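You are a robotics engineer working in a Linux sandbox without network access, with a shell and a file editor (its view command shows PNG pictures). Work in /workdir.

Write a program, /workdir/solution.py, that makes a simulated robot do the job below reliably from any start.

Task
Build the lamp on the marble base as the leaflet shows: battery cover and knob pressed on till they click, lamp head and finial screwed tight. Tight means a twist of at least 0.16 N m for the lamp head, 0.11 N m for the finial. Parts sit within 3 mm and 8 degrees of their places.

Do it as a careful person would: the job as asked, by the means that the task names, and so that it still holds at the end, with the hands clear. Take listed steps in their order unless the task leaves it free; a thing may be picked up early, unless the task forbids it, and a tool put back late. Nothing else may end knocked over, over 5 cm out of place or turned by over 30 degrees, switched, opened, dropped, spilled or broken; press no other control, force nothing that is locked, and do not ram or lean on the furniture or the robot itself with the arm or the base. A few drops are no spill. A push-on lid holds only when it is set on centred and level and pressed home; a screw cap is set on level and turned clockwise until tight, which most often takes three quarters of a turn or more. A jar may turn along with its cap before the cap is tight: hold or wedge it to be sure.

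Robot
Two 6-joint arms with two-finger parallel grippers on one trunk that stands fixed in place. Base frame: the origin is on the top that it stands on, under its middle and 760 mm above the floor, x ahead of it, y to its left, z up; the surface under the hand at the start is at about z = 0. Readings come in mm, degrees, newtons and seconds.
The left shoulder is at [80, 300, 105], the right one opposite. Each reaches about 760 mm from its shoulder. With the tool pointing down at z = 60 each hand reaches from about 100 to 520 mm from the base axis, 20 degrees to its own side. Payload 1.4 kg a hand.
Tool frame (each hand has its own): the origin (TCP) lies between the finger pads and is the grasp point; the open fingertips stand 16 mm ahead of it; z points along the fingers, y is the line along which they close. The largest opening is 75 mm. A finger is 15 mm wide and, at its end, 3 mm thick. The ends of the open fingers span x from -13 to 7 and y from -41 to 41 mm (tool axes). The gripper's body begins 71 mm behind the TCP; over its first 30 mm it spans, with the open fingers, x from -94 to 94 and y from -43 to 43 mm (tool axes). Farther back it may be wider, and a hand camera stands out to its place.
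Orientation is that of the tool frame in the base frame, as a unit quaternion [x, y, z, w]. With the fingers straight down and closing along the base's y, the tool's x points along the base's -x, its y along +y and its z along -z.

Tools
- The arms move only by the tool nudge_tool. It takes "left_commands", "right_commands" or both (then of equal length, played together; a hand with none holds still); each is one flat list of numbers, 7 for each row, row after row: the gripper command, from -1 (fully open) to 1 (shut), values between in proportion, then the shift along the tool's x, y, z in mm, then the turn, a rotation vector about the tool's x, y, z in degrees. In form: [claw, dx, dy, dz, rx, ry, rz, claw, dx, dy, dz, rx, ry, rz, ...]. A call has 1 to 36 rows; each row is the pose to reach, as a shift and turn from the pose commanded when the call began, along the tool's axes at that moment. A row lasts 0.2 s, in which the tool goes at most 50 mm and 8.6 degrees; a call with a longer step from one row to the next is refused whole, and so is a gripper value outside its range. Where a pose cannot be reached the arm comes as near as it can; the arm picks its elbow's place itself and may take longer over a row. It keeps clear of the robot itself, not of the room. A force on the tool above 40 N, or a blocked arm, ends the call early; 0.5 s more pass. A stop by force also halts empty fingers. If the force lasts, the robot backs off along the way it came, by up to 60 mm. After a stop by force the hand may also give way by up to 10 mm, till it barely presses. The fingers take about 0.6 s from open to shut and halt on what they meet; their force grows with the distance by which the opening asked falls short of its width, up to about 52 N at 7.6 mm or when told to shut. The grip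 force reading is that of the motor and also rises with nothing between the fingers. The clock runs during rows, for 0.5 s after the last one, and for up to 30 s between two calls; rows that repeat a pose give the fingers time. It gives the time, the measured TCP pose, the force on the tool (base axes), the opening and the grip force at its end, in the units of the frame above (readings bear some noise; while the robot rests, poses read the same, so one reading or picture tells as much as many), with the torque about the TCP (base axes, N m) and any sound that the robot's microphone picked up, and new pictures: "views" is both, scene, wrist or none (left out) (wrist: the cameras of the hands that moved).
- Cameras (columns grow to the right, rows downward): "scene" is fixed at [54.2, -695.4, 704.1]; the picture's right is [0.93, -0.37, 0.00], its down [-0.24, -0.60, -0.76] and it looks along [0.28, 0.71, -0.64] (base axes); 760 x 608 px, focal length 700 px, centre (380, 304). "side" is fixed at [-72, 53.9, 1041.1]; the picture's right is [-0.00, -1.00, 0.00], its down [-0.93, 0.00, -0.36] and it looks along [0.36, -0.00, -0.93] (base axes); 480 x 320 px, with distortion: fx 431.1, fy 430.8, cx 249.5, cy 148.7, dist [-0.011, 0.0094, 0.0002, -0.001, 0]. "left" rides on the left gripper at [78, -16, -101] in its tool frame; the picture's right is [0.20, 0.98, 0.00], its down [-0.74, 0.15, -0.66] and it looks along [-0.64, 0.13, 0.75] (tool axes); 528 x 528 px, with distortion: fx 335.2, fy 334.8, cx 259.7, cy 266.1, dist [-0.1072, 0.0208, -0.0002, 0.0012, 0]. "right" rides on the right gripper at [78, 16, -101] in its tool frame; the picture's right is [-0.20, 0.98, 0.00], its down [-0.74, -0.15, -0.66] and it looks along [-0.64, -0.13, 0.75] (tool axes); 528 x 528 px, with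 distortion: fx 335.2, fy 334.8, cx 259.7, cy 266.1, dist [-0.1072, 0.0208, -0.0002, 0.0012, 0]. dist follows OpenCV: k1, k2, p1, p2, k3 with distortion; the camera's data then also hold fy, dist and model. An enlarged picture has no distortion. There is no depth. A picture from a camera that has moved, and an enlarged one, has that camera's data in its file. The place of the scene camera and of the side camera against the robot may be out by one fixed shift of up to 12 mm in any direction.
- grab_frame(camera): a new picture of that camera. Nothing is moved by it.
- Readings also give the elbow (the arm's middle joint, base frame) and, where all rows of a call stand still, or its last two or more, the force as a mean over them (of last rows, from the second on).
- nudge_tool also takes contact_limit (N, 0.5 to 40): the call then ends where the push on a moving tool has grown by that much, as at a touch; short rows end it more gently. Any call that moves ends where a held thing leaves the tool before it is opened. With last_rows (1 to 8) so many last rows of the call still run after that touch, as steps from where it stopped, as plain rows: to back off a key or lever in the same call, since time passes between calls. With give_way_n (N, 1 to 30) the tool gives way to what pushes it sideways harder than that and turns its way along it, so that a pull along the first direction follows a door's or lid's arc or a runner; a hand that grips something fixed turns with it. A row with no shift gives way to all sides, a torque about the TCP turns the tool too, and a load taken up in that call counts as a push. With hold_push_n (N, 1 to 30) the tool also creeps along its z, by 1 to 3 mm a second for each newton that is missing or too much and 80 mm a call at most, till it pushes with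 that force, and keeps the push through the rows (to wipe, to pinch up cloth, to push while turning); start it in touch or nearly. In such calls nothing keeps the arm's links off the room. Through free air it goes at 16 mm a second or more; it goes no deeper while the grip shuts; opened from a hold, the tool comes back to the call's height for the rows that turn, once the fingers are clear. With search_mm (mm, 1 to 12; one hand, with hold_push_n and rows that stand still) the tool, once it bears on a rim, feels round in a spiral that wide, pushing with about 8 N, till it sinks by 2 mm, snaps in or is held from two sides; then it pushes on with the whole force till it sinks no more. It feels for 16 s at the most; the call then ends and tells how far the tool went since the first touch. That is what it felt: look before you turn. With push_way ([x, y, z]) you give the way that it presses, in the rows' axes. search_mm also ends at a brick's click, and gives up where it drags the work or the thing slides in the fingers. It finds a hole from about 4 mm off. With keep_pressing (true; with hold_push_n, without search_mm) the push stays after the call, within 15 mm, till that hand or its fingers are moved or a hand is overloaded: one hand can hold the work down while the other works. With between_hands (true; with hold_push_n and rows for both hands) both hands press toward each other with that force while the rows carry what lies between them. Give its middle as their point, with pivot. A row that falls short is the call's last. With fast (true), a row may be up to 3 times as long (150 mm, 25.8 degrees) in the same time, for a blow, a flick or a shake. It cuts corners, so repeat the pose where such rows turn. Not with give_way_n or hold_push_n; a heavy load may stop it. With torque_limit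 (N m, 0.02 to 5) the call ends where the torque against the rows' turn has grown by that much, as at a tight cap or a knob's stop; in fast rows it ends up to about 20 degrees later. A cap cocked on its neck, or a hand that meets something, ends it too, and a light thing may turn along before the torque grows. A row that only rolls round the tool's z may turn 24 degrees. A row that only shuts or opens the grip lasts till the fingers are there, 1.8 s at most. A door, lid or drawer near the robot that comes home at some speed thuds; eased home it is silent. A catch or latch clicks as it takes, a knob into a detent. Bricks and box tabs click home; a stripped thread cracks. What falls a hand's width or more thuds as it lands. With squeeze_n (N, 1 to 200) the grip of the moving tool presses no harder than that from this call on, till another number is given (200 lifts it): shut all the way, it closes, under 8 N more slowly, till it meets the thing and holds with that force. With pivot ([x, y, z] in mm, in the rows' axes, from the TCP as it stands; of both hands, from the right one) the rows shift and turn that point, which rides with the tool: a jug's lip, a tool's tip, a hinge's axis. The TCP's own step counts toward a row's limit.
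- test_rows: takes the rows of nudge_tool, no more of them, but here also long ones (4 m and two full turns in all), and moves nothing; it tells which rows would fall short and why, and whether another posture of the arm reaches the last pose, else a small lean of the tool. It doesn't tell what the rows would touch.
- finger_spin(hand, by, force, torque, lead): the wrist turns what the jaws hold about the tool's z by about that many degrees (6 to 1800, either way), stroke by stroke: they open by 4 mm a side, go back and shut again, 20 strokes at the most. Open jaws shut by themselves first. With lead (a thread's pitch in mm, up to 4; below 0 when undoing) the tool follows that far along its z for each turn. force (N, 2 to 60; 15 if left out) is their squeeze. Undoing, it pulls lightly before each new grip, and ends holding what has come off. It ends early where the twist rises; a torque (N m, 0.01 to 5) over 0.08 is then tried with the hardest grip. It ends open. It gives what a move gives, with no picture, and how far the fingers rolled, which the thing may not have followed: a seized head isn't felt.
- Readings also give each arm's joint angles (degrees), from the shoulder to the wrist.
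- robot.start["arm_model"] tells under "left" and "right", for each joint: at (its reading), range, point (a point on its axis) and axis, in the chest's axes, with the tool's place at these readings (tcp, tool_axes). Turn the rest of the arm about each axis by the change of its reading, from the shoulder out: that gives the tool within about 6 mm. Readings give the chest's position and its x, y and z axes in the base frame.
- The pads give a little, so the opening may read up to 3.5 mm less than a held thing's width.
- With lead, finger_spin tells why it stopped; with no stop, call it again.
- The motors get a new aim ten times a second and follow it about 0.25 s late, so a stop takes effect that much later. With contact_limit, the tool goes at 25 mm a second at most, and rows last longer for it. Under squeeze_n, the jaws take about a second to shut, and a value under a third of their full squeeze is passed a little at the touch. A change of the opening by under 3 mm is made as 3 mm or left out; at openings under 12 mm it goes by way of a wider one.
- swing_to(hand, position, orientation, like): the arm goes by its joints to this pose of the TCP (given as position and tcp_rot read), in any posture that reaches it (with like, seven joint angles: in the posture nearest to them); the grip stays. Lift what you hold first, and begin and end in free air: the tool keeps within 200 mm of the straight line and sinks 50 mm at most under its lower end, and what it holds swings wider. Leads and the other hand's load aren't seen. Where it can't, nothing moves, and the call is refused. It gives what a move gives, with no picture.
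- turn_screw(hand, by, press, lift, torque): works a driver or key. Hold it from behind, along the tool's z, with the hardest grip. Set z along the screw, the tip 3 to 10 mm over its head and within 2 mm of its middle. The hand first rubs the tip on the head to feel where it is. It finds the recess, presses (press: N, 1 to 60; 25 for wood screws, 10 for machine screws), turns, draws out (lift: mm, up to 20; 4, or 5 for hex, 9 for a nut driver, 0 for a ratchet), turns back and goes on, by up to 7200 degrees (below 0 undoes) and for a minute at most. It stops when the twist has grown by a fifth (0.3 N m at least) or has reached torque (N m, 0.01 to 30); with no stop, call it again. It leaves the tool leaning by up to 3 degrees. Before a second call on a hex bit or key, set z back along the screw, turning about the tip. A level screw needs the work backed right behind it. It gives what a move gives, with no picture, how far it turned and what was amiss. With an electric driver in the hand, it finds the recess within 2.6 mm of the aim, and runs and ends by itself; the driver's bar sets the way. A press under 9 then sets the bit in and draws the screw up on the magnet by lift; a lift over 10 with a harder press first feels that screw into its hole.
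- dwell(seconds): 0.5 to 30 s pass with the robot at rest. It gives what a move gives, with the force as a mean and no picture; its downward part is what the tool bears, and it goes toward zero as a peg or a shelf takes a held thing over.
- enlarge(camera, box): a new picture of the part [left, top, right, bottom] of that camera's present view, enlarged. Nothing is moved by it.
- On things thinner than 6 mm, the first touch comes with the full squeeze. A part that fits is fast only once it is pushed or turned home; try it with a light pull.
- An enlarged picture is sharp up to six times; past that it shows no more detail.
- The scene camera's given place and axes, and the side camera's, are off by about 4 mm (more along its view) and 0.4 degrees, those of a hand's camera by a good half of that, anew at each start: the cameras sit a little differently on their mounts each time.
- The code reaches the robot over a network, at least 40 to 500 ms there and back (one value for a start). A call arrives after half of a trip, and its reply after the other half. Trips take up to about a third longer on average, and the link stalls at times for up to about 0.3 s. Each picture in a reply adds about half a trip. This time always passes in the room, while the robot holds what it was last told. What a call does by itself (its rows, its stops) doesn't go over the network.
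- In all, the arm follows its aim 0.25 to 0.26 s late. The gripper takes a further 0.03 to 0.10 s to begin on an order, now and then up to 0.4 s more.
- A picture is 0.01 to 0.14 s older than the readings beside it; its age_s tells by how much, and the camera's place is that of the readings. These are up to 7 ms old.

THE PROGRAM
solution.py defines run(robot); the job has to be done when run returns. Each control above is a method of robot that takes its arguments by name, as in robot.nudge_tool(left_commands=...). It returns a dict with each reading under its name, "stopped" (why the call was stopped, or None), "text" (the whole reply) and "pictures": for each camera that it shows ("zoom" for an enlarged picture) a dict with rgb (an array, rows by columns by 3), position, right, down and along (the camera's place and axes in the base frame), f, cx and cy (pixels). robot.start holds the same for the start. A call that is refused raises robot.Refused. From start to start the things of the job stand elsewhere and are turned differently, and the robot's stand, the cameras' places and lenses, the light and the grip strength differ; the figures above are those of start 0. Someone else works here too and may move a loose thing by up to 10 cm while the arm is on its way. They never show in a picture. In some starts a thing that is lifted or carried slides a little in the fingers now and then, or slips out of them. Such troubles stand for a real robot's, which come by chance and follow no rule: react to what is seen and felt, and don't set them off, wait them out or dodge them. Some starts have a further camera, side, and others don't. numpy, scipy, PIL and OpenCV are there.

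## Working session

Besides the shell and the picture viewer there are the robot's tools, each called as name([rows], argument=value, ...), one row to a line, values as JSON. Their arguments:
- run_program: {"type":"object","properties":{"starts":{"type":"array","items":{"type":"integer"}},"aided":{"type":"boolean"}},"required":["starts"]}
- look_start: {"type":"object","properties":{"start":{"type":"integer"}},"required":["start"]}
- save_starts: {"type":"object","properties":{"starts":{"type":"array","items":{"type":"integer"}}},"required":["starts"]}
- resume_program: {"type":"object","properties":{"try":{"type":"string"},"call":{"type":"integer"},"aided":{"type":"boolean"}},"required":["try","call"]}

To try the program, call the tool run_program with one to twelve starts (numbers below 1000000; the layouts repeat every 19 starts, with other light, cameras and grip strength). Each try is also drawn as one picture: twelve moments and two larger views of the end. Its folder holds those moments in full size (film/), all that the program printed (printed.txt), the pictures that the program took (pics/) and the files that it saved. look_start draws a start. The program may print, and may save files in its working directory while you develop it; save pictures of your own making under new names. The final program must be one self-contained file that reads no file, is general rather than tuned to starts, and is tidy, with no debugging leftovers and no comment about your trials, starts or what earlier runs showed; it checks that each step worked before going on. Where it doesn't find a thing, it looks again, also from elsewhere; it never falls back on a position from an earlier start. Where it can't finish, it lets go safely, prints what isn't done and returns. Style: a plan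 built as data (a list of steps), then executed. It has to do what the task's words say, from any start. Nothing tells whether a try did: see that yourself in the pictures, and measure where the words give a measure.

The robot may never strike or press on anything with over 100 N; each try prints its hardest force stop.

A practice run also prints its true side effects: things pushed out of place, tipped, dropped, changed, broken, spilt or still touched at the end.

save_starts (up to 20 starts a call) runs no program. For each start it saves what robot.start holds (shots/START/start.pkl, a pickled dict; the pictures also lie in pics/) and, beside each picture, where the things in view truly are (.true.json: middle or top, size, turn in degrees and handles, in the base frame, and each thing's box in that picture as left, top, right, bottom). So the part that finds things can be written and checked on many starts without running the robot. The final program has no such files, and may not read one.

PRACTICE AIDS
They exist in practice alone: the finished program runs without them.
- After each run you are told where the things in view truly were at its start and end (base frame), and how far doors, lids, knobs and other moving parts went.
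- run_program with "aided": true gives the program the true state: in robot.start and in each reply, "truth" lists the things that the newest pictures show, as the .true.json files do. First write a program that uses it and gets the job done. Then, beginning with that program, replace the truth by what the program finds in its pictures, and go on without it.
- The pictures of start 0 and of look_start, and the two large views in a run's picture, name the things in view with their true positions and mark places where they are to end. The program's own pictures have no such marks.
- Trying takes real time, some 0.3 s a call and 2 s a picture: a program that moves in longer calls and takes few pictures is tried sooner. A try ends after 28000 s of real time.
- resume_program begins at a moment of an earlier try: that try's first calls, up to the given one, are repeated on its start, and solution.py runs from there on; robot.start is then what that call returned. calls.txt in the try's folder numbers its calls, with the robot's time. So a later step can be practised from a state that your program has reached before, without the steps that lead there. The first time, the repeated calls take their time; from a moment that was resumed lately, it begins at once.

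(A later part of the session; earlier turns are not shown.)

run_program(starts=[171,172,174,177,179,180,183,185], aided=true)

```text
start 171: the program ran to its end; ended at 910 s after 356 calls; force stops 0; side effects: none; picture: runs/033_start171/film.png
truly, at the start (base frame, mm): column foot middle [285.0, -199.0, 11.0], turned -108.0 degrees; clear block middle [306.0, -280.0, 18.0], turned -95.0 degrees; spacer ring middle [321.0, -136.0, 10.0], turned -129.0 degrees; amber block middle [505.0, -103.0, 17.0], turned -84.0 degrees; spacer ring middle [378.0, -343.0, 5.0], turned 149.0 degrees; green block middle [433.0, -123.0, 15.0], turned 26.0 degrees; spacer ring middle [510.0, -325.0, 5.0], turned 60.0 degrees; red bead middle [477.0, -250.0, 14.0], turned 95.0 degrees; battery pack middle [291.0, 356.0, 16.0], turned -123.0 degrees; diffuser tube middle [230.0, 194.0, 26.0], turned -84.0 degrees; lampshade middle [417.0, 283.0, 49.0], turned -84.0 degrees; battery cover middle [283.0, 280.0, 13.0], turned 151.0 degrees; dimmer knob middle [202.0, 418.0, 9.0], turned -60.0 degrees; lamp head middle [424.0, -219.0, 19.0], turned -23.0 degrees; finial middle [209.0, 262.0, 17.0], turned -108.0 degrees; lamp parts tray middle [342.0, 276.0, 6.0], turned -84.0 degrees
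truly, at the end (base frame, mm): column foot middle [285.0, -199.0, 11.0], turned -108.0 degrees; clear block middle [346.0, -186.0, 18.0], turned -71.0 degrees; spacer ring middle [337.0, -46.0, 5.0], turned 132.0 degrees; amber block middle [505.0, -103.0, 17.0], turned -84.0 degrees; spacer ring middle [378.0, -343.0, 5.0], turned 149.0 degrees; green block middle [433.0, -123.0, 15.0], turned 26.0 degrees; spacer ring middle [510.0, -325.0, 5.0], turned 60.0 degrees; red bead middle [477.0, -250.0, 14.0], turned 95.0 degrees; battery pack middle [291.0, 356.0, 16.0], turned -123.0 degrees; diffuser tube middle [230.0, 194.0, 26.0], turned -84.0 degrees; lampshade middle [417.0, 283.0, 49.0], turned -84.0 degrees; battery cover middle [283.0, 280.0, 13.0], turned 151.0 degrees; dimmer knob middle [235.0, 400.0, 12.0], turned -89.0 degrees; lamp head middle [303.0, 31.0, 14.0], turned -67.0 degrees; finial middle [208.0, 261.0, 17.0], turned -108.0 degrees; lamp parts tray middle [342.0, 276.0, 6.0], turned -84.0 degrees
truly, parts that move: kettle lid turns from 0 (shut) to 82 (open) degrees: -0 at the start, -0 to -0 on the way, -0 at the end
block+ block+ knob- head+ head+ ring+ ring+ crash

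start 172: the program ran to its end; ended at 1508 s after 520 calls; force stops 0; side effects: none; picture: runs/033_start172/film.png
truly, at the start (base frame, mm): column foot middle [184.0, -163.0, 11.0], turned -93.0 degrees; clear block middle [234.0, -246.0, 18.0], turned -127.0 degrees; spacer ring middle [230.0, -317.0, 5.0], turned -37.0 degrees; amber block middle [408.0, -102.0, 17.0], turned -93.0 degrees; spacer ring middle [347.0, -162.0, 10.0], turned -38.0 degrees; green block middle [247.0, -82.0, 15.0], turned 20.0 degrees; spacer ring middle [359.0, -326.0, 5.0], turned -122.0 degrees; red bead middle [428.0, -260.0, 14.0], turned -72.0 degrees; battery pack middle [297.0, 384.0, 16.0], turned -9.0 degrees; diffuser tube middle [196.0, 237.0, 26.0], turned -93.0 degrees; lampshade middle [394.0, 296.0, 49.0], turned -93.0 degrees; battery cover middle [265.0, 251.0, 13.0], turned -5.0 degrees; dimmer knob middle [229.0, 453.0, 9.0], turned 99.0 degrees; lamp head middle [411.0, -162.0, 19.0], turned 25.0 degrees; finial middle [225.0, 335.0, 17.0], turned 98.0 degrees; lamp parts tray middle [319.0, 300.0, 6.0], turned -93.0 degrees
truly, at the end (base frame, mm): column foot middle [275.0, -79.0, 11.0], turned -60.0 degrees; clear block middle [234.0, -246.0, 18.0], turned -127.0 degrees; spacer ring middle [230.0, -317.0, 5.0], turned -37.0 degrees; amber block middle [409.0, -45.0, 19.0], turned -24.0 degrees; spacer ring middle [347.0, -162.0, 10.0], turned -38.0 degrees; green block middle [159.0, -92.0, 15.0], turned 100.0 degrees; spacer ring middle [359.0, -326.0, 5.0], turned -122.0 degrees; red bead middle [171.0, 49.0, 16.0], turned -60.0 degrees; battery pack middle [297.0, 384.0, 16.0], turned -9.0 degrees; diffuser tube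 middle [226.0, 259.0, 26.0], turned -73.0 degrees; lampshade middle [394.0, 296.0, 49.0], turned -93.0 degrees; battery cover middle [199.0, 74.0, 8.0], turned -149.0 degrees; dimmer knob middle [229.0, 453.0, 9.0], turned 99.0 degrees; lamp head middle [411.0, -162.0, 19.0], turned 25.0 degrees; finial middle [225.0, 335.0, 17.0], turned 98.0 degrees; lamp parts tray middle [294.0, -169.0, 6.0], turned -93.0 degrees
truly, parts that move: kettle lid turns from 0 (shut) to 82 (open) degrees: -0 at the start, -0 to -0 on the way, -0 at the end
block+ block+ cover+ cover+ tube+ tube+ bead+ bead+ foot+ foot+

start 174: the program ran to its end; ended at 966 s after 422 calls; force stops 0; side effects: none; picture: runs/033_start174/film.png
truly, at the start (base frame, mm): column foot middle [212.0, -191.0, 11.0], turned -95.0 degrees; clear block middle [304.0, -139.0, 18.0], turned -42.0 degrees; spacer ring middle [302.0, -218.0, 10.0], turned 145.0 degrees; amber block middle [447.0, -140.0, 17.0], turned -50.0 degrees; spacer ring middle [453.0, -372.0, 5.0], turned 120.0 degrees; green block middle [233.0, -351.0, 10.0], turned 84.0 degrees; spacer ring middle [372.0, -131.0, 10.0], turned 28.0 degrees; red bead middle [177.0, -274.0, 14.0], turned -118.0 degrees; battery pack middle [254.0, 422.0, 11.0], turned 74.0 degrees; diffuser tube middle [270.0, 257.0, 26.0], turned 60.0 degrees; lampshade middle [457.0, 207.0, 49.0], turned -97.0 degrees; battery cover middle [326.0, 208.0, 13.0], turned -9.0 degrees; dimmer knob middle [247.0, 333.0, 14.0], turned -46.0 degrees; lamp head middle [369.0, -245.0, 19.0], turned -35.0 degrees; finial middle [336.0, 411.0, 12.0], turned -148.0 degrees; lamp parts tray middle [384.0, 253.0, 6.0], turned -97.0 degrees
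truly, at the end (base frame, mm): column foot middle [212.0, -191.0, 11.0], turned -95.0 degrees; clear block middle [304.0, -139.0, 18.0], turned -42.0 degrees; spacer ring middle [326.0, -186.0, 10.0], turned 149.0 degrees; amber block middle [447.0, -140.0, 17.0], turned -50.0 degrees; spacer ring middle [453.0, -372.0, 5.0], turned 120.0 degrees; green block middle [270.0, -290.0, 15.0], turned 71.0 degrees; spacer ring middle [372.0, -131.0, 10.0], turned 28.0 degrees; red bead middle [177.0, -274.0, 14.0], turned -118.0 degrees; battery pack middle [240.0, 37.0, 11.0], turned 179.0 degrees; diffuser tube middle [270.0, 257.0, 26.0], turned 60.0 degrees; lampshade middle [457.0, 208.0, 49.0], turned -97.0 degrees; battery cover middle [326.0, 208.0, 13.0], turned -9.0 degrees; dimmer knob middle [247.0, 333.0, 14.0], turned -46.0 degrees; lamp head middle [368.0, -246.0, 19.0], turned -66.0 degrees; finial middle [333.0, 412.0, 12.0], turned -147.0 degrees; lamp parts tray middle [384.0, 253.0, 6.0], turned -97.0 degrees
block+ block+ pack+ pack+ crash ring+ ring+ crash

start 177: the program ran to its end; ended at 1093 s after 440 calls; force stops 0; side effects: none; picture: runs/033_start177/film.png
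truly, at the start (base frame, mm): column foot middle [322.0, -214.0, 11.0], turned -92.0 degrees; clear block middle [357.0, -300.0, 18.0], turned 50.0 degrees; spacer ring middle [271.0, -244.0, 10.0], turned -106.0 degrees; amber block middle [504.0, -128.0, 17.0], turned -20.0 degrees; spacer ring middle [391.0, -162.0, 10.0], turned 77.0 degrees; green block middle [490.0, -280.0, 15.0], turned 104.0 degrees; spacer ring middle [348.0, -370.0, 5.0], turned -55.0 degrees; red bead middle [505.0, -337.0, 9.0], turned 119.0 degrees; battery pack middle [289.0, 302.0, 16.0], turned 9.0 degrees; diffuser tube middle [235.0, 171.0, 26.0], turned -84.0 degrees; lampshade middle [420.0, 278.0, 49.0], turned -87.0 degrees; battery cover middle [295.0, 218.0, 13.0], turned -177.0 degrees; dimmer knob middle [244.0, 331.0, 14.0], turned -83.0 degrees; lamp head middle [480.0, -211.0, 19.0], turned 17.0 degrees; finial middle [239.0, 390.0, 12.0], turned -28.0 degrees; lamp parts tray middle [346.0, 253.0, 6.0], turned -84.0 degrees
truly, at the end (base frame, mm): column foot middle [339.0, -127.0, 11.0], turned -72.0 degrees; clear block middle [408.0, -240.0, 18.0], turned 65.0 degrees; spacer ring middle [271.0, -244.0, 10.0], turned -106.0 degrees; amber block middle [504.0, -128.0, 17.0], turned -20.0 degrees; spacer ring middle [391.0, -162.0, 10.0], turned 77.0 degrees; green block middle [490.0, -280.0, 15.0], turned 104.0 degrees; spacer ring middle [348.0, -370.0, 5.0], turned -55.0 degrees; red bead middle [532.0, -228.0, 14.0], turned -54.0 degrees; battery pack middle [289.0, 302.0, 16.0], turned 9.0 degrees; diffuser tube middle [235.0, 171.0, 26.0], turned -84.0 degrees; lampshade middle [420.0, 278.0, 49.0], turned -87.0 degrees; battery cover middle [295.0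, 218.0, 13.0], turned -177.0 degrees; dimmer knob middle [251.0, 332.0, 14.0], turned -82.0 degrees; lamp head middle [335.0, -84.0, 14.0], turned -85.0 degrees; finial middle [239.0, 390.0, 12.0], turned -28.0 degrees; lamp parts tray middle [391.0, -212.0, 6.0], turned -84.0 degrees
truly, parts that move: kettle lid turns from 0 (shut) to 82 (open) degrees: -0 at the start, -0 to -0 on the way, -0 at the end
foot+ foot+ bead+ bead+ head+ head+ knob+ knob+ block+ block+

start 179: the program ran to its end; ended at 744 s after 311 calls; force stops 0; side effects: none; picture: runs/033_start179/film.png
truly, at the start (base frame, mm): column foot middle [244.0, -418.0, 6.0], turned 23.0 degrees; clear block middle [465.0, -443.0, 13.0], turned -171.0 degrees; spacer ring middle [401.0, -425.0, 5.0], turned 37.0 degrees; amber block middle [481.0, -223.0, 17.0], turned -95.0 degrees; spacer ring middle [293.0, -321.0, 10.0], turned -72.0 degrees; green block middle [364.0, -234.0, 15.0], turned 122.0 degrees; spacer ring middle [226.0, -222.0, 10.0], turned -101.0 degrees; red bead middle [468.0, -368.0, 14.0], turned -95.0 degrees; battery pack middle [370.0, 339.0, 11.0], turned 135.0 degrees; diffuser tube middle [274.0, 110.0, 26.0], turned -93.0 degrees; lampshade middle [473.0, 170.0, 49.0], turned -93.0 degrees; battery cover middle [338.0, 161.0, 13.0], turned 81.0 degrees; dimmer knob middle [270.0, 278.0, 14.0], turned -61.0 degrees; lamp head middle [446.0, -315.0, 19.0], turned -128.0 degrees; finial middle [277.0, 163.0, 17.0], turned 18.0 degrees; lamp parts tray middle [365.0, -285.0, 6.0], turned -95.0 degrees
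truly, at the end (base frame, mm): column foot middle [244.0, -418.0, 6.0], turned 23.0 degrees; clear block middle [498.0, -276.0, 18.0], turned 106.0 degrees; spacer ring middle [433.0, -400.0, 14.0], turned 63.0 degrees; amber block middle [481.0, -223.0, 17.0], turned -95.0 degrees; spacer ring middle [293.0, -321.0, 10.0], turned -72.0 degrees; green block middle [364.0, -234.0, 15.0], turned 122.0 degrees; spacer ring middle [226.0, -222.0, 10.0], turned -101.0 degrees; red bead middle [463.0, -370.0, 14.0], turned -94.0 degrees; diffuser tube middle [273.0, 110.0, 26.0], turned -92.0 degrees; lampshade middle [473.0, 170.0, 49.0], turned -93.0 degrees; battery cover middle [373.0, 118.0, 13.0], turned 83.0 degrees; dimmer knob middle [270.0, 278.0, 14.0], turned -61.0 degrees; lamp head middle [452.0, -326.0, 19.0], turned -59.0 degrees; finial middle [274.0, 165.0, 17.0], turned 18.0 degrees; lamp parts tray middle [398.0, 174.0, 6.0], turned -93.0 degrees; marble lamp base middle [416.0, -54.0, 85.0], turned -95.0 degrees
block+ block+ cover+ cover+ crash ring+ ring+ crash

start 180: the program ran to its end; ended at 1255 s after 522 calls; force stops 0; side effects: none; picture: runs/033_start180/film.png
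truly, at the start (base frame, mm): column foot middle [252.0, -282.0, 6.0], turned 85.0 degrees; clear block middle [419.0, -190.0, 18.0], turned -103.0 degrees; spacer ring middle [337.0, -38.0, 10.0], turned 6.0 degrees; amber block middle [362.0, -108.0, 17.0], turned -162.0 degrees; spacer ring middle [228.0, -46.0, 10.0], turned -44.0 degrees; green block middle [298.0, -134.0, 15.0], turned 159.0 degrees; spacer ring middle [431.0, -45.0, 10.0], turned 85.0 degrees; red bead middle [529.0, -193.0, 14.0], turned -2.0 degrees; battery pack middle [202.0, 489.0, 11.0], turned 151.0 degrees; diffuser tube middle [255.0, 369.0, 26.0], turned -117.0 degrees; lampshade middle [396.0, 360.0, 49.0], turned -83.0 degrees; battery cover middle [226.0, 253.0, 13.0], turned 116.0 degrees; dimmer knob middle [194.0, 411.0, 14.0], turned -83.0 degrees; lamp head middle [444.0, -96.0, 19.0], turned 125.0 degrees; finial middle [150.0, 480.0, 12.0], turned 89.0 degrees; lamp parts tray middle [322.0, 351.0, 6.0], turned -83.0 degrees
truly, at the end (base frame, mm): column foot middle [301.0, -223.0, 15.0], turned 102.0 degrees; clear block middle [419.0, -190.0, 18.0], turned -103.0 degrees; spacer ring middle [337.0, -38.0, 10.0], turned 6.0 degrees; amber block middle [362.0, -139.0, 17.0], turned -151.0 degrees; spacer ring middle [228.0, -46.0, 10.0], turned -44.0 degrees; green block middle [298.0, -134.0, 15.0], turned 159.0 degrees; spacer ring middle [431.0, -45.0, 10.0], turned 85.0 degrees; red bead middle [529.0, -193.0, 14.0], turned -2.0 degrees; battery pack middle [236.0, 104.0, 10.0], turned 37.0 degrees; diffuser tube middle [252.0, 36.0, 19.0], turned -57.0 degrees; lampshade middle [411.0, 315.0, 53.0], turned -79.0 degrees; battery cover middle [226.0, 253.0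, 13.0], turned 116.0 degrees; dimmer knob middle [194.0, 411.0, 14.0], turned -83.0 degrees; lamp head middle [445.0, -95.0, 19.0], turned 93.0 degrees; finial middle [150.0, 480.0, 12.0], turned 89.0 degrees; lamp parts tray middle [322.0, 351.0, 6.0], turned -83.0 degrees
block+ block+ foot+ foot+ tube+ tube+ pack+ pack+ lampshade+ lampshade+

start 183: the program ran to its end; ended at 1156 s after 482 calls; force stops 0; side effects: none; picture: runs/033_start183/film.png
truly, at the start (base frame, mm): column foot middle [391.0, -174.0, 11.0], turned -177.0 degrees; clear block middle [336.0, -292.0, 18.0], turned -94.0 degrees; spacer ring middle [411.0, -237.0, 10.0], turned -49.0 degrees; amber block middle [456.0, -154.0, 17.0], turned -94.0 degrees; spacer ring middle [295.0, -202.0, 10.0], turned -3.0 degrees; green block middle [265.0, -365.0, 10.0], turned 120.0 degrees; spacer ring middle [467.0, -362.0, 5.0], turned 28.0 degrees; red bead middle [406.0, -369.0, 9.0], turned 83.0 degrees; battery pack middle [308.0, 405.0, 11.0], turned 41.0 degrees; diffuser tube middle [242.0, 187.0, 26.0], turned -95.0 degrees; lampshade middle [443.0, 238.0, 49.0], turned -95.0 degrees; battery cover middle [312.0, 199.0, 13.0], turned -7.0 degrees; dimmer knob middle [245.0, 408.0, 9.0], turned -51.0 degrees; lamp head middle [276.0, -261.0, 19.0], turned -6.0 degrees; finial middle [240.0, 254.0, 17.0], turned 14.0 degrees; lamp parts tray middle [368.0, 246.0, 6.0], turned -95.0 degrees
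truly, at the end (base frame, mm): column foot middle [391.0, -174.0, 11.0], turned -177.0 degrees; clear block middle [336.0, -292.0, 18.0], turned -94.0 degrees; spacer ring middle [411.0, -237.0, 10.0], turned -49.0 degrees; amber block middle [456.0, -154.0, 17.0], turned -94.0 degrees; spacer ring middle [295.0, -202.0, 10.0], turned -4.0 degrees; green block middle [317.0, -347.0, 16.0], turned 118.0 degrees; spacer ring middle [467.0, -362.0, 5.0], turned 28.0 degrees; red bead middle [469.0, -257.0, 14.0], turned 102.0 degrees; battery pack middle [308.0, 405.0, 11.0], turned 41.0 degrees; diffuser tube middle [242.0, 187.0, 26.0], turned -95.0 degrees; lampshade middle [432.0, 267.0, 49.0], turned -94.0 degrees; battery cover middle [320.0, 126.0, 18.0], turned -21.0 degrees; dimmer knob middle [258.0, 16.0, 9.0], turned -3.0 degrees; lamp head middle [292.0, -166.0, 19.0], turned 98.0 degrees; finial middle [240.0, 254.0, 17.0], turned 14.0 degrees; marble lamp base middle [388.0, 13.0, 85.0], turned -94.0 degrees
block+ block+ knob+ knob+ head+ head+ bead+ bead+ cover+ cover+

start 185: the program ran to its end; ended at 959 s after 356 calls; force stops 0; side effects: none; picture: runs/033_start185/film.png
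truly, at the start (base frame, mm): column foot middle [305.0, -286.0, 11.0], turned -84.0 degrees; clear block middle [385.0, -281.0, 18.0], turned -60.0 degrees; spacer ring middle [294.0, -236.0, 10.0], turned -9.0 degrees; amber block middle [494.0, -201.0, 17.0], turned 73.0 degrees; spacer ring middle [423.0, -424.0, 5.0], turned -100.0 degrees; green block middle [360.0, -214.0, 15.0], turned 8.0 degrees; spacer ring middle [283.0, -437.0, 5.0], turned -115.0 degrees; red bead middle [562.0, -407.0, 9.0], turned 167.0 degrees; battery pack middle [279.0, 253.0, 16.0], turned -18.0 degrees; diffuser tube middle [239.0, 95.0, 26.0], turned -71.0 degrees; lampshade middle [432.0, 227.0, 49.0], turned 2.0 degrees; battery cover middle [291.0, 156.0, 13.0], turned -5.0 degrees; dimmer knob middle [226.0, 279.0, 14.0], turned -149.0 degrees; lamp head middle [518.0, -286.0, 19.0], turned 153.0 degrees; finial middle [216.0, 217.0, 17.0], turned -29.0 degrees; lamp parts tray middle [414.0, -274.0, 6.0], turned -84.0 degrees
truly, at the end (base frame, mm): column foot middle [349.0, -229.0, 11.0], turned -69.0 degrees; clear block middle [468.0, -226.0, 28.0], turned -53.0 degrees; spacer ring middle [310.0, -201.0, 10.0], turned 1.0 degrees; amber block middle [495.0, -201.0, 17.0], turned 74.0 degrees; spacer ring middle [423.0, -424.0, 5.0], turned -100.0 degrees; green block middle [359.0, -186.0, 15.0], turned 14.0 degrees; spacer ring middle [283.0, -437.0, 5.0], turned -115.0 degrees; red bead middle [562.0, -407.0, 9.0], turned 167.0 degrees; battery pack middle [297.0, 243.0, 16.0], turned -19.0 degrees; diffuser tube middle [239.0, 95.0, 26.0], turned -71.0 degrees; lampshade middle [432.0, 226.0, 49.0], turned 2.0 degrees; battery cover middle [291.0, 156.0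, 13.0], turned -5.0 degrees; dimmer knob middle [226.0, 279.0, 14.0], turned -149.0 degrees; lamp head middle [517.0, -287.0, 19.0], turned -176.0 degrees; finial middle [216.0, 217.0, 17.0], turned -29.0 degrees; lamp parts tray middle [363.0, 193.0, 6.0], turned -84.0 degrees
truly, parts that move: kettle lid turns from 0 (shut) to 82 (open) degrees: -0 at the start, -0 to -0 on the way, -0 at the end
foot+ foot+ ring+ ring+ pack+ pack+ block+ block+ crash
```

```bash
cd /workdir/runs; for r in 033_*; do echo "== $r"; grep -E '^(STEP|DROP|BELIEF|HELD|LOST|TROUBLE|CRASH)' $r/log.txt | sed -E "s/ \['    .*//; s/\.0//g; s/ +/ /g; s/ call.*//" | cut -c1-130; done | grep -v '^STEP' > /tmp/o.txt; wc /tmp/o.txt; grep -h -A12 CRASH 033_*/log.txt | grep -E 'Error|Trouble' | sort | uniq -c; grep -vE '^(DROP|HELD)' /tmp/o.txt
```

```text
  241  2804 14373 /tmp/o.txt
== 033_start171
BELIEF clear block True [ 324. -251. 19.] 0 TRUE ([327, -245, 18], 0, [5, 31])
BELIEF clear block True [ 346. -192. 18.] 0 TRUE ([348, -187, 18], 0, [5, 31])
BELIEF dimmer knob True [243. 399. 12.] 90 TRUE ([235, 400, 12], 90, [-5, 29])
TROUBLE no grip takes the dimmer knob to its seat
BELIEF dimmer knob True [243. 399. 12.] 90 TRUE ([235, 400, 12], 90, [-5, 29])
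LOST dimmer knob
BELIEF lamp head True [ 456. -194. 20.] 102 TRUE ([458, -187, 19], 102, [-13, 52])
BELIEF lamp head True [ 473. -181. 20.] 101 TRUE ([474, -173, 19], 102, [-14, 52])
BELIEF first ring True [ 331. -119. 10.] 0 TRUE ([332, -114, 10], 0, [5, 15])
BELIEF first ring True [339. -50. 5.] 0 TRUE None
CRASH Traceback (most recent
== 033_start172
BELIEF amber block True [411. -86. 17.] 1 TRUE ([417, -81, 20], 10, [3, 37])
TROUBLE the amber block is not in the fingers as it should be
BELIEF amber block True [412. -87. 18.] 1 TRUE ([418, -82, 20], 10, [3, 37])
TROUBLE the amber block is not where it was
BELIEF amber block True [411. -87. 17.] 1 TRUE ([418, -82, 20], 10, [3, 37])
TROUBLE the amber block is not where it was
BELIEF amber block True [410. -87. 21.] 11 TRUE ([418, -82, 20], 10, [3, 37])
BELIEF amber block True [400. -51. 19.] 34 TRUE ([407, -46, 19], 34, [-8, 47])
BELIEF battery cover True [290. 229. 13.] 1 TRUE ([293, 230, 13], 0, [5, 21])
BELIEF battery cover True [297. 227. 13.] 1 TRUE ([300, 228, 13], 0, [5, 21])
BELIEF diffuser tube True [200. 247. 27.] 0 TRUE ([203, 247, 26], 0, [5, 47])
BELIEF diffuser tube True [226. 260. 27.] 0 TRUE ([228, 261, 26], 0, [5, 47])
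BELIEF red bead True [ 431. -229. 19.] 22 TRUE ([442, -223, 17], 22, [1, 34])
BELIEF red bead True [ 459. -209. 14.] 39 TRUE ([469, -203, 14], 39, [-7, 35])
TROUBLE no grip takes the red bead to its seat
BELIEF red bead True [ 460. -209. 15.] 141 TRUE ([469, -203, 14], 39, [-7, 35])
BELIEF column foot True [267. -92. 20.] 30 TRUE ([275, -90, 21], 30, [2, 40])
BELIEF column foot True [267. -80. 11.] 0 TRUE ([275, -78, 11], 0, [5, 17])
== 033_start174
BELIEF green block True [ 235. -295. 19.] 18 TRUE ([226, -297, 19], 162, [3, 34])
BELIEF green block True [ 280. -288. 16.] 0 TRUE ([271, -291, 15], 180, [5, 25])
BELIEF battery pack True [283. 413. 11.] 1 TRUE ([283, 407, 11], 0, [0, 22])
TROUBLE the battery pack is not where it was
BELIEF battery pack True [203. 472. 11.] 1 TRUE ([204, 467, 11], 0, [0, 22])
TROUBLE the left arm stopped in row 8 (left hand): the held thing left the tool
BELIEF battery pack True [207. 499. 11.] 91 TRUE ([208, 493, 10], 90, [0, 20])
BELIEF battery pack True [221. 45. 10.] 90 TRUE ([216, 41, 10], 90, [0, 20])
TROUBLE the battery pack is not in the fingers as it should be
BELIEF battery pack True [229. 32. 10.] 90 TRUE ([224, 28, 10], 90, [0, 20])
CRASH Traceback (most recent
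BELIEF second ring True [ 326. -184. 10.] 0 TRUE ([317, -187, 10], 0, [5, 15])
BELIEF second ring True [ 336. -181. 10.] 0 TRUE ([328, -185, 10], 0, [5, 15])
CRASH Traceback (most recent
== 033_start177
BELIEF column foot True [ 325. -163. 11.] 0 TRUE ([333, -168, 11], 0, [5, 17])
BELIEF column foot True [ 330. -121. 12.] 0 TRUE ([338, -126, 11], 0, [5, 17])
BELIEF red bead True [ 491. -227. 14.] 0 TRUE ([497, -233, 14], 0, [5, 23])
BELIEF red bead True [ 528. -221. 15.] 1 TRUE ([535, -227, 14], 180, [5, 23])
BELIEF lamp head True [304. -27. 14.] 102 TRUE ([312, -32, 14], 102, [-21, 49])
BELIEF lamp head True [329. -71. 15.] 102 TRUE ([337, -77, 14], 102, [-21, 49])
BELIEF dimmer knob True [237. 339. 14.] 2 TRUE ([248, 332, 14], 0, [5, 22])
BELIEF dimmer knob True [241. 339. 13.] 1 TRUE ([253, 332, 14], 0, [5, 22])
BELIEF clear block True [ 378. -260. 18.] 0 TRUE ([385, -265, 18], 0, [5, 31])
BELIEF clear block True [ 403. -234. 19.] 0 TRUE ([410, -239, 18], 0, [5, 31])
== 033_start179
BELIEF clear block True [ 500. -345. 29.] 33 TRUE ([491, -360, 26], 33, [-3, 56])
BELIEF clear block True [ 507. -260. 19.] 1 TRUE ([500, -275, 18], 180, [5, 31])
BELIEF battery cover True [345. 157. 14.] 1 TRUE ([354, 145, 13], 0, [5, 21])
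BELIEF battery cover True [366. 130. 13.] 1 TRUE ([375, 117, 13], 0, [5, 21])
CRASH Traceback (most recent
BELIEF third ring True [ 447. -382. 15.] 21 TRUE ([436, -395, 13], 162, [4, 22])
BELIEF third ring True [ 447. -387. 14.] 26 TRUE ([433, -399, 14], 24, [3, 25])
CRASH Traceback (most recent
== 033_start180
BELIEF amber block True [ 358. -102. 17.] 0 TRUE ([359, -107, 17], 0, [5, 29])
TROUBLE the amber block is not where it was
BELIEF amber block True [ 365. -151. 17.] 0 TRUE ([366, -156, 17], 0, [5, 29])
BELIEF amber block True [ 363. -134. 17.] 0 TRUE ([363, -139, 17], 0, [5, 29])
BELIEF column foot True [ 275. -258. 14.] 20 TRUE ([274, -261, 13], 20, [-1, 28])
BELIEF column foot True [ 304. -218. 11.] 1 TRUE ([301, -221, 14], 9, [5, 24])
TROUBLE the column foot is not where it was
BELIEF column foot True [ 304. -218. 11.] 0 TRUE ([301, -221, 14], 9, [5, 24])
TROUBLE the column foot is not where it was
BELIEF column foot True [ 303. -218. 16.] 10 TRUE ([301, -221, 14], 9, [5, 24])
BELIEF diffuser tube True [264. 73. 19.] 90 TRUE ([269, 68, 19], 90, [-7, 45])
BELIEF diffuser tube True [248. 40. 20.] 89 TRUE ([252, 35, 19], 90, [-7, 45])
BELIEF battery pack True [260. 491. 17.] 18 TRUE ([271, 485, 17], 16, [0, 35])
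BELIEF battery pack True [307. 437. 15.] 90 TRUE ([317, 430, 15], 90, [5, 25])
TROUBLE the battery pack is not where it was
BELIEF battery pack True [226. 112. 11.] 89 TRUE ([230, 108, 11], 180, [0, 22])
BELIEF lampshade True [397. 345. 49.] 0 TRUE ([405, 338, 49], 0, [5, 92])
BELIEF lampshade True [403. 323. 51.] 3 TRUE ([410, 314, 53], 3, [4, 102])
== 033_start183
BELIEF green block True [ 295. -355. 16.] 32 TRUE ([294, -348, 16], 31, [-7, 38])
BELIEF green block True [ 317. -355. 19.] 48 TRUE ([318, -348, 16], 47, [-9, 41])
BELIEF dimmer knob True [273. 394. 9.] 180 TRUE ([256, 397, 9], 180, [0, 17])
TROUBLE the dimmer knob is not where it was
BELIEF dimmer knob True [248. 13. 9.] 0 TRUE ([240, 16, 9], 0, [0, 17])
BELIEF dimmer knob True [267. 11. 8.] 0 TRUE ([259, 15, 9], 0, [0, 17])
BELIEF lamp head True [ 283. -248. 20.] 102 TRUE ([280, -242, 19], 102, [-11, 50])
BELIEF lamp head True [ 300. -170. 20.] 101 TRUE ([295, -164, 19], 102, [-14, 52])
BELIEF red bead True [ 419. -351. 23.] 0 TRUE ([420, -342, 20], 0, [11, 29])
BELIEF red bead True [ 474. -270. 15.] 0 TRUE ([472, -259, 14], 0, [5, 23])
BELIEF battery cover True [357. 164. 13.] 1 TRUE ([346, 169, 13], 0, [5, 21])
BELIEF battery cover True [332. 120. 17.] 19 TRUE ([321, 126, 18], 18, [0, 36])
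== 033_start185
BELIEF column foot True [ 322. -272. 11.] 0 TRUE ([321, -272, 11], 0, [5, 17])
BELIEF column foot True [ 352. -229. 11.] 0 TRUE ([351, -228, 11], 0, [5, 17])
BELIEF first ring True [ 302. -216. 10.] 0 TRUE ([302, -217, 10], 0, [5, 15])
BELIEF first ring True [ 311. -201. 10.] 0 TRUE ([311, -201, 10], 0, [5, 15])
BELIEF battery pack True [292. 246. 17.] 0 TRUE ([294, 244, 16], 0, [5, 27])
BELIEF battery pack True [297. 245. 16.] 1 TRUE ([298, 242, 16], 0, [5, 27])
BELIEF clear block True [ 441. -275. 19.] 0 TRUE ([441, -275, 18], 0, [5, 31])
BELIEF clear block True [ 466. -225. 30.] 46 TRUE ([467, -226, 28], 46, [-5, 61])
CRASH Traceback (most recent
```

```bash
cd /workdir/runs; for r in 033_start{171,174,179,185}; do echo == $r; grep -B4 -A14 CRASH $r/log.txt | grep -vE '^\s+\^|^\s+~' | cut -c1-170; done | head -120; grep -h HELD 033_*/log.txt | sed -E "s/\.0//g; s/ +/ /g" | awk '{print}' | sed -E 's/\[[^]]*\]//g; s/HELD //; s/picture //' | tr '\n' ';'
```

```text
== 033_start171
  picture 112 left
    inspect finial [-0.16  0.37 -0.42] [ 0.06 -0.91 -0.06] held y -0.56 support 0.66
   send right 20 898.9 [ 256.21 -396.36  285.01] lag [-0.29 -0.49 -1.01  0.86  0.74  0.45] F [0.7, 1.2, -1.8] 36.9  
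     follow short [-0.14 -0.01 -0.12 -0.09  0.05 -0.21] ways [-1. -1. -1.  1.  1.  1.] weight 0.0
CRASH Traceback (most recent call last):
  File "solution.py", line 2461, in run
    path = rig.route(arm, arm.chain.solve(b.aim(step, yaw, step.gates[0] + APPROACH) @ inverse(arm.load[1])))
  File "solution.py", line 1195, in route
    if clearance(arm.links(goal), arm.partner.links(arm.partner.q)) < 15:
  File "solution.py", line 718, in links
    return self.bodies(self.chain.true_pose(q)) + [(WRIST, self.chain.wrist(q)), (FOREARM, self.chain.forearm(q))]
  File "solution.py", line 285, in true_pose
    return self.stand @ self.read_pose(q + self.error(q) - slack * self.backlash)
  File "solution.py", line 281, in error
    return self.offsets + self.sag * self.loads(q)
== 033_start174
  picture 101 left
    inspect finial [-0.64 -0.49  0.21] [-0.07  1.37  0.07] held y 0.61 support 0.62
   send right 11 772.4 [ 266.58 -392.16  295.67] lag [-0.23  0.07  1.   -0.46 -0.22 -0.5 ] F [0.5, 1.2, 1.7] 27.1  
     follow short [-0.32  0.    0.02 -0.   -0.   -0.  ] ways [-1.  0.  1.  0.  0.  0.] weight 0.0
CRASH Traceback (most recent call last):
  File "solution.py", line 2461, in run
    path = rig.route(arm, arm.chain.solve(b.aim(step, yaw, step.gates[0] + APPROACH) @ inverse(arm.load[1])))
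  File "solution.py", line 1195, in route
    if clearance(arm.links(goal), arm.partner.links(arm.partner.q)) < 15:
  File "solution.py", line 718, in links
    return self.bodies(self.chain.true_pose(q)) + [(WRIST, self.chain.wrist(q)), (FOREARM, self.chain.forearm(q))]
  File "solution.py", line 285, in true_pose
    return self.stand @ self.read_pose(q + self.error(q) - slack * self.backlash)
  File "solution.py", line 281, in error
    return self.offsets + self.sag * self.loads(q)
--
  picture 123 left
    inspect lampshade [-1.2   0.63  0.97] [-0.13 -0.59  0.36] held y 0.58 support 0.79
   send right 19 956.3 [ 266.57 -391.13  297.26] lag [-0.59 -0.07 -1.21  0.9  -0.89 -0.89] F [0.2, 1.4, -2.2] 37.0  
     follow short [ 0.06 -0.49  0.05 -0.13  0.15  0.01] ways [-1. -1. -1.  1. -1. -1.] weight 0.0
CRASH Traceback (most recent call last):
  File "solution.py", line 2461, in run
    path = rig.route(arm, arm.chain.solve(b.aim(step, yaw, step.gates[0] + APPROACH) @ inverse(arm.load[1])))
  File "solution.py", line 1195, in route
    if clearance(arm.links(goal), arm.partner.links(arm.partner.q)) < 15:
  File "solution.py", line 718, in links
    return self.bodies(self.chain.true_pose(q)) + [(WRIST, self.chain.wrist(q)), (FOREARM, self.chain.forearm(q))]
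  File "solution.py", line 285, in true_pose
    return self.stand @ self.read_pose(q + self.error(q) - slack * self.backlash)
  File "solution.py", line 281, in error
    return self.offsets + self.sag * self.loads(q)
== 033_start179
  picture 75 left
    inspect finial [-0.26  0.36 -0.02] [-0.01  0.54  0.01] held y -0.0 support 0.64
   send right 10 544.8 [ 265.86 -391.64  298.92] lag [-0.73 -0.09  0.12  0.69 -0.97 -0.64] F [-0.1, 1.9, -1.1] 54.8  
     follow short [ 0.32 -0.    0.   -0.29 -1.58 -1.4 ] ways [-1.  0.  0.  1.  1.  1.] weight 0.0
CRASH Traceback (most recent call last):
  File "solution.py", line 2461, in run
    path = rig.route(arm, arm.chain.solve(b.aim(step, yaw, step.gates[0] + APPROACH) @ inverse(arm.load[1])))
  File "solution.py", line 1195, in route
    if clearance(arm.links(goal), arm.partner.links(arm.partner.q)) < 15:
  File "solution.py", line 718, in links
    return self.bodies(self.chain.true_pose(q)) + [(WRIST, self.chain.wrist(q)), (FOREARM, self.chain.forearm(q))]
  File "solution.py", line 285, in true_pose
    return self.stand @ self.read_pose(q + self.error(q) - slack * self.backlash)
  File "solution.py", line 281, in error
    return self.offsets + self.sag * self.loads(q)
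--
  picture 97 left
    inspect diffuser tube [-0.12 -0.59  0.1 ] [-0.18 -0.16  0.25] held y -0.43 support 0.61
   send right 18 733.9 [ 264.6  -389.42  291.55] lag [-0.32 -0.1  -0.61  1.03  0.56  0.71] F [-0.1, 0.0, -1.2] 37.0  
     follow short [-0.15 -0.49 -1.5  -0.09 -0.06 -0.11] ways [-1. -1.  1.  1.  1.  1.] weight 0.0
CRASH Traceback (most recent call last):
  File "solution.py", line 2461, in run
    path = rig.route(arm, arm.chain.solve(b.aim(step, yaw, step.gates[0] + APPROACH) @ inverse(arm.load[1])))
  File "solution.py", line 1195, in route
    if clearance(arm.links(goal), arm.partner.links(arm.partner.q)) < 15:
  File "solution.py", line 718, in links
    return self.bodies(self.chain.true_pose(q)) + [(WRIST, self.chain.wrist(q)), (FOREARM, self.chain.forearm(q))]
  File "solution.py", line 285, in true_pose
    return self.stand @ self.read_pose(q + self.error(q) - slack * self.backlash)
  File "solution.py", line 281, in error
    return self.offsets + self.sag * self.loads(q)
== 033_start185
  picture 111 left
    inspect lampshade [-0.2   0.11  0.29] [ 0.11 -0.39 -0.14] held y -0.64 support 0.81
   send right 23 945.0 [ 259.29 -393.63  289.83] lag [-0.23 -0.37  0.8   0.97  0.84 -0.48] F [1.3, 1.1, 1.8] 66.0  
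     follow short [-0.19  0.04  0.11 -0.06  0.11 -0.1 ] ways [-1. -1.  1.  1.  1. -1.] weight 0.0
CRASH Traceback (most recent call last):
  File "solution.py", line 2461, in run
    path = rig.route(arm, arm.chain.solve(b.aim(step, yaw, step.gates[0] + APPROACH) @ inverse(arm.load[1])))
  File "solution.py", line 1195, in route
    if clearance(arm.links(goal), arm.partner.links(arm.partner.q)) < 15:
  File "solution.py", line 718, in links
    return self.bodies(self.chain.true_pose(q)) + [(WRIST, self.chain.wrist(q)), (FOREARM, self.chain.forearm(q))]
  File "solution.py", line 285, in true_pose
    return self.stand @ self.read_pose(q + self.error(q) - slack * self.backlash)
  File "solution.py", line 281, in error
    return self.offsets + self.sag * self.loads(q)
clear block 46  0 TRUE (, 0);clear block 53  0 TRUE (, 0);lamp head 76  102 TRUE (, 102);lamp head 90  102 TRUE (, 102);first ring 101  0 TRUE (, 1);first ring 108  0 TRUE (, 180);amber block 63  10 TRUE (, 10);amber block 70  34 TRUE (, 34);battery cover 81  0 TRUE (, 0);battery cover 92  0 TRUE (, 0);diffuser tube 103  0 TRUE (, 0);diffuser tube 110  2 TRUE (, 2);red bead 121  22 TRUE (, 22);red bead 137  90 TRUE (, 90);column foot 148  30 TRUE (, 30);column foot 155  0 TRUE (, 0);green block 46  18 TRUE (, 162);green block 53  0 TRUE (, 180);battery pack 79  1 TRUE (, 0);battery pack 97  0 TRUE (, 0);second ring 112  0 TRUE (, 0);second ring 119  0 TRUE (, 0);column foot 46  0 TRUE (, 0);column foot 53  0 TRUE (, 1);red bead 64  0 TRUE (, 0);red bead 70  1 TRUE (, 180);lamp head 88  102 TRUE (, 102);lamp head 95  102 TRUE (, 102);dimmer knob 107  2 TRUE (, 0);dimmer knob 115  0 TRUE (, 0);clear block 126  0 TRUE (, 0);clear block 133  0 TRUE (, 0);clear block 46  33 TRUE (, 33);clear block 53  0 TRUE (,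 179);battery cover 64  0 TRUE (, 0);battery cover 71  1 TRUE (, 0);third ring 86  18 TRUE (, 162);third ring 93  24 TRUE (, 24);amber block 51  0 TRUE (, 0);amber block 58  0 TRUE (, 1);column foot 69  20 TRUE (, 20);column foot 86  9 TRUE (, 9);diffuser tube 97  89 TRUE (, 90);diffuser tube 104  90 TRUE (, 90);battery pack 115  19 TRUE (, 16);battery pack 139  1 TRUE (, 90);lampshade 150  0 TRUE (, 0);lampshade 160  3 TRUE (, 3);green block 46  31 TRUE (, 31);green block 53  47 TRUE (, 47);dimmer knob 83  1 TRUE (, 0);dimmer knob 91  0 TRUE (, 1);lamp head 102  102 TRUE (, 102);lamp head 109  102 TRUE (, 102);red bead 120  0 TRUE (, 1);red bead 127  0 TRUE (, 0);battery cover 138  0 TRUE (, 1);battery cover 145  17 TRUE (, 18);column foot 46  0 TRUE (, 0);column foot 53  1 TRUE (, 0);first ring 64  0 TRUE (, 0);first ring 71  0 TRUE (, 0);battery pack 82  0 TRUE (, 0);battery pack 89  0 TRUE (, 0);clear block 100  1 TRUE (, 1);clear block 107  46 TRUE (, 46);
```

```bash
cd /workdir/runs; awk '/^STEP battery pack/{p=1} /^STEP lampshade/{p=0} p' 033_start180/log.txt | grep -vE '^ +(send|follow|tap|settle|review|fingers|swing|weight|landed)|^cover' | cut -c1-170 | tail -62; cat ../dev/mm.py
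```

```text
  picture 115 left
    inspect battery pack [-0.42  0.74  0.65] [-0.17  0.91 -0.3 ] held y 0.38 support 0.65
HELD battery pack picture 115 [262. 493.  52.] 19 TRUE ([271.0, 485.0, 55.0], 16)
DROP battery pack [295. 455.  84.] call 360 wall 1962
  picture 116 left
  picture 117 left
  picture 118 left
    level [(np.float64(0.77), array([307., 437.,  15.]), 90), (np.float64(0.77), array([307., 437.,  15.]), 90)]
    face [ 0.66 -0.75 -0.01] 0.15 1.0
    face [ 0.    0.01 -1.  ] 0.12 1.0
    face [-0.66  0.75  0.01] 0.15 1.0
    face [-0.   -0.01  1.  ] 0.0 82.2
  found battery pack [313.92 428.52  15.04] 41 90 0.77
BELIEF battery pack True [307. 437.  15.] 90 TRUE ([317.0, 430.0, 15.0], 90, [5.0, 25.0])
  way -inf ('left', 98, np.float64(-13.3)) relay -96.01515659813815 [90, 90]
  picture 119 left
  picture 120 left
    locate battery pack [ 1.98  1.05 -1.46] [-0.   -0.    0.08] support 0.64 0.4
  picture 121 left
    locate battery pack [0.87 0.06 0.67] [-0.    0.   -0.62] support 0.46 0.28
  picture 122 left
    inspect battery pack [-0.16  0.08 -0.54] [0.19 0.2  0.01] held y 0.12 support 0.6
  way -inf ('left', 84, np.float64(-6.3)) relay -26.10864451416841 [33, 0]
  picture 123 left
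  picture 124 left
    locate battery pack [-2.15  3.5  -0.95] [ 0.   -0.    0.35] support 0.84 0.34
  picture 125 left
    locate battery pack [ 2.01 -1.56  0.72] [-0.   -0.    0.16] support 0.8 0.33
  picture 126 left
    inspect battery pack [1.37 0.66 0.84] [-0.23 -1.6  -0.56] held y 0.15 support 0.79
  way -14.720451499584579 ('left', 15, np.float64(-5.7)) relay -inf []
  picture 127 left
  picture 128 left
    locate battery pack [-0.42  1.82 -1.36] [-0.   -0.   -0.27] support 0.1 0.54
TROUBLE the battery pack is not where it was ['    tool = self.locate(arm, name, 7) @ hold.grip', '  File "solution.py", line 1787, in locate']
  picture 129 left
  picture 130 left
  picture 131 left
    level [(np.float64(0.62), array([226., 112.,  11.]), 1), (np.float64(0.4), array([227., 113.,  10.]), 90)]
    face [-0.01 -0.    1.  ] 0.0 85.0
    face [ 1.   -0.01  0.01] 0.15 1.0
    face [ 0.01  0.   -1.  ] 0.12 1.0
    face [-1.    0.01 -0.01] 0.15 1.0
  found battery pack [214.9  112.3   10.59] 89 89 0.62
BELIEF battery pack True [226. 112.  11.] 89 TRUE ([230.0, 108.0, 11.0], 180, [0.0, 22.0])
  way -inf ('left', 111, np.float64(-6.6)) relay -27.44895769275813 [33, 0]
  picture 132 left
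  picture 133 left
    locate battery pack [ 0.83 -0.84  1.7 ] [0.   0.   0.19] support 0.6 0.32
  picture 134 left
    locate battery pack [ 0.7  -0.45  0.11] [-0.    0.    0.05] support 0.59 0.38
  picture 135 left
    inspect battery pack [-0.63  0.61  1.01] [0.12 1.01 0.03] held y 0.12 support 0.55
  way -14.503095843038636 ('left', 15, np.float64(-5.5)) relay -inf []
  picture 136 left
  picture 137 left
    locate battery pack [-4.15 -2.84  0.  ] [ 0.   -0.   -0.01] support 0.51 0.44
  picture 138 left
    locate battery pack [ 0.69 -0.04  0.41] [ 0.   -0.    1.19] support 0.36 0.42
  picture 139 left
    inspect battery pack [2.   0.27 0.77] [-0.53  0.19 -0.37] held y -0.35 support 0.46
HELD battery pack picture 139 [233. 107.  49.] 1 TRUE ([238.0, 103.0, 49.0], 90)
# mm.py RUN n n RUN n ... : pictures of several runs
import sys,pickle,cv2,numpy as np,os
L=[];S=int(os.environ.get('S',330))
for a in sys.argv[1:]:
    if '_' in a:
        run='/workdir/runs/'+a.replace('_','_start');f=open(run+'/views.pkl','rb');D=[]
        while True:
            try:D.append(pickle.load(f)['picture']['rgb'])
            except EOFError:break
        tag=a;continue
    k=int(a);p=f'{run}/v{k:03d}.jpg';im=cv2.imread(p) if os.path.exists(p) else cv2.imdecode(D[k],1)[...,::-1]
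    im=cv2.resize(im,(S,S),interpolation=cv2.INTER_AREA);cv2.putText(im,f'{tag} {k}',(5,20),0,.5,(0,255,255),1);L.append(im)
c=min(len(L),3 if len(L) in(5,6,9) else 4);L+=[np.zeros_like(L[0])]*(-len(L)%c)
cv2.imwrite('/tmp/m.png',np.vstack([np.hstack(L[i:i+c]) for i in range(0,len(L),c)]))
```

```bash
cd /workdir/dev; S=300 python3 mm.py 033_180 116 117 118 120 124 129 131 139
```

```text
(no output)
```

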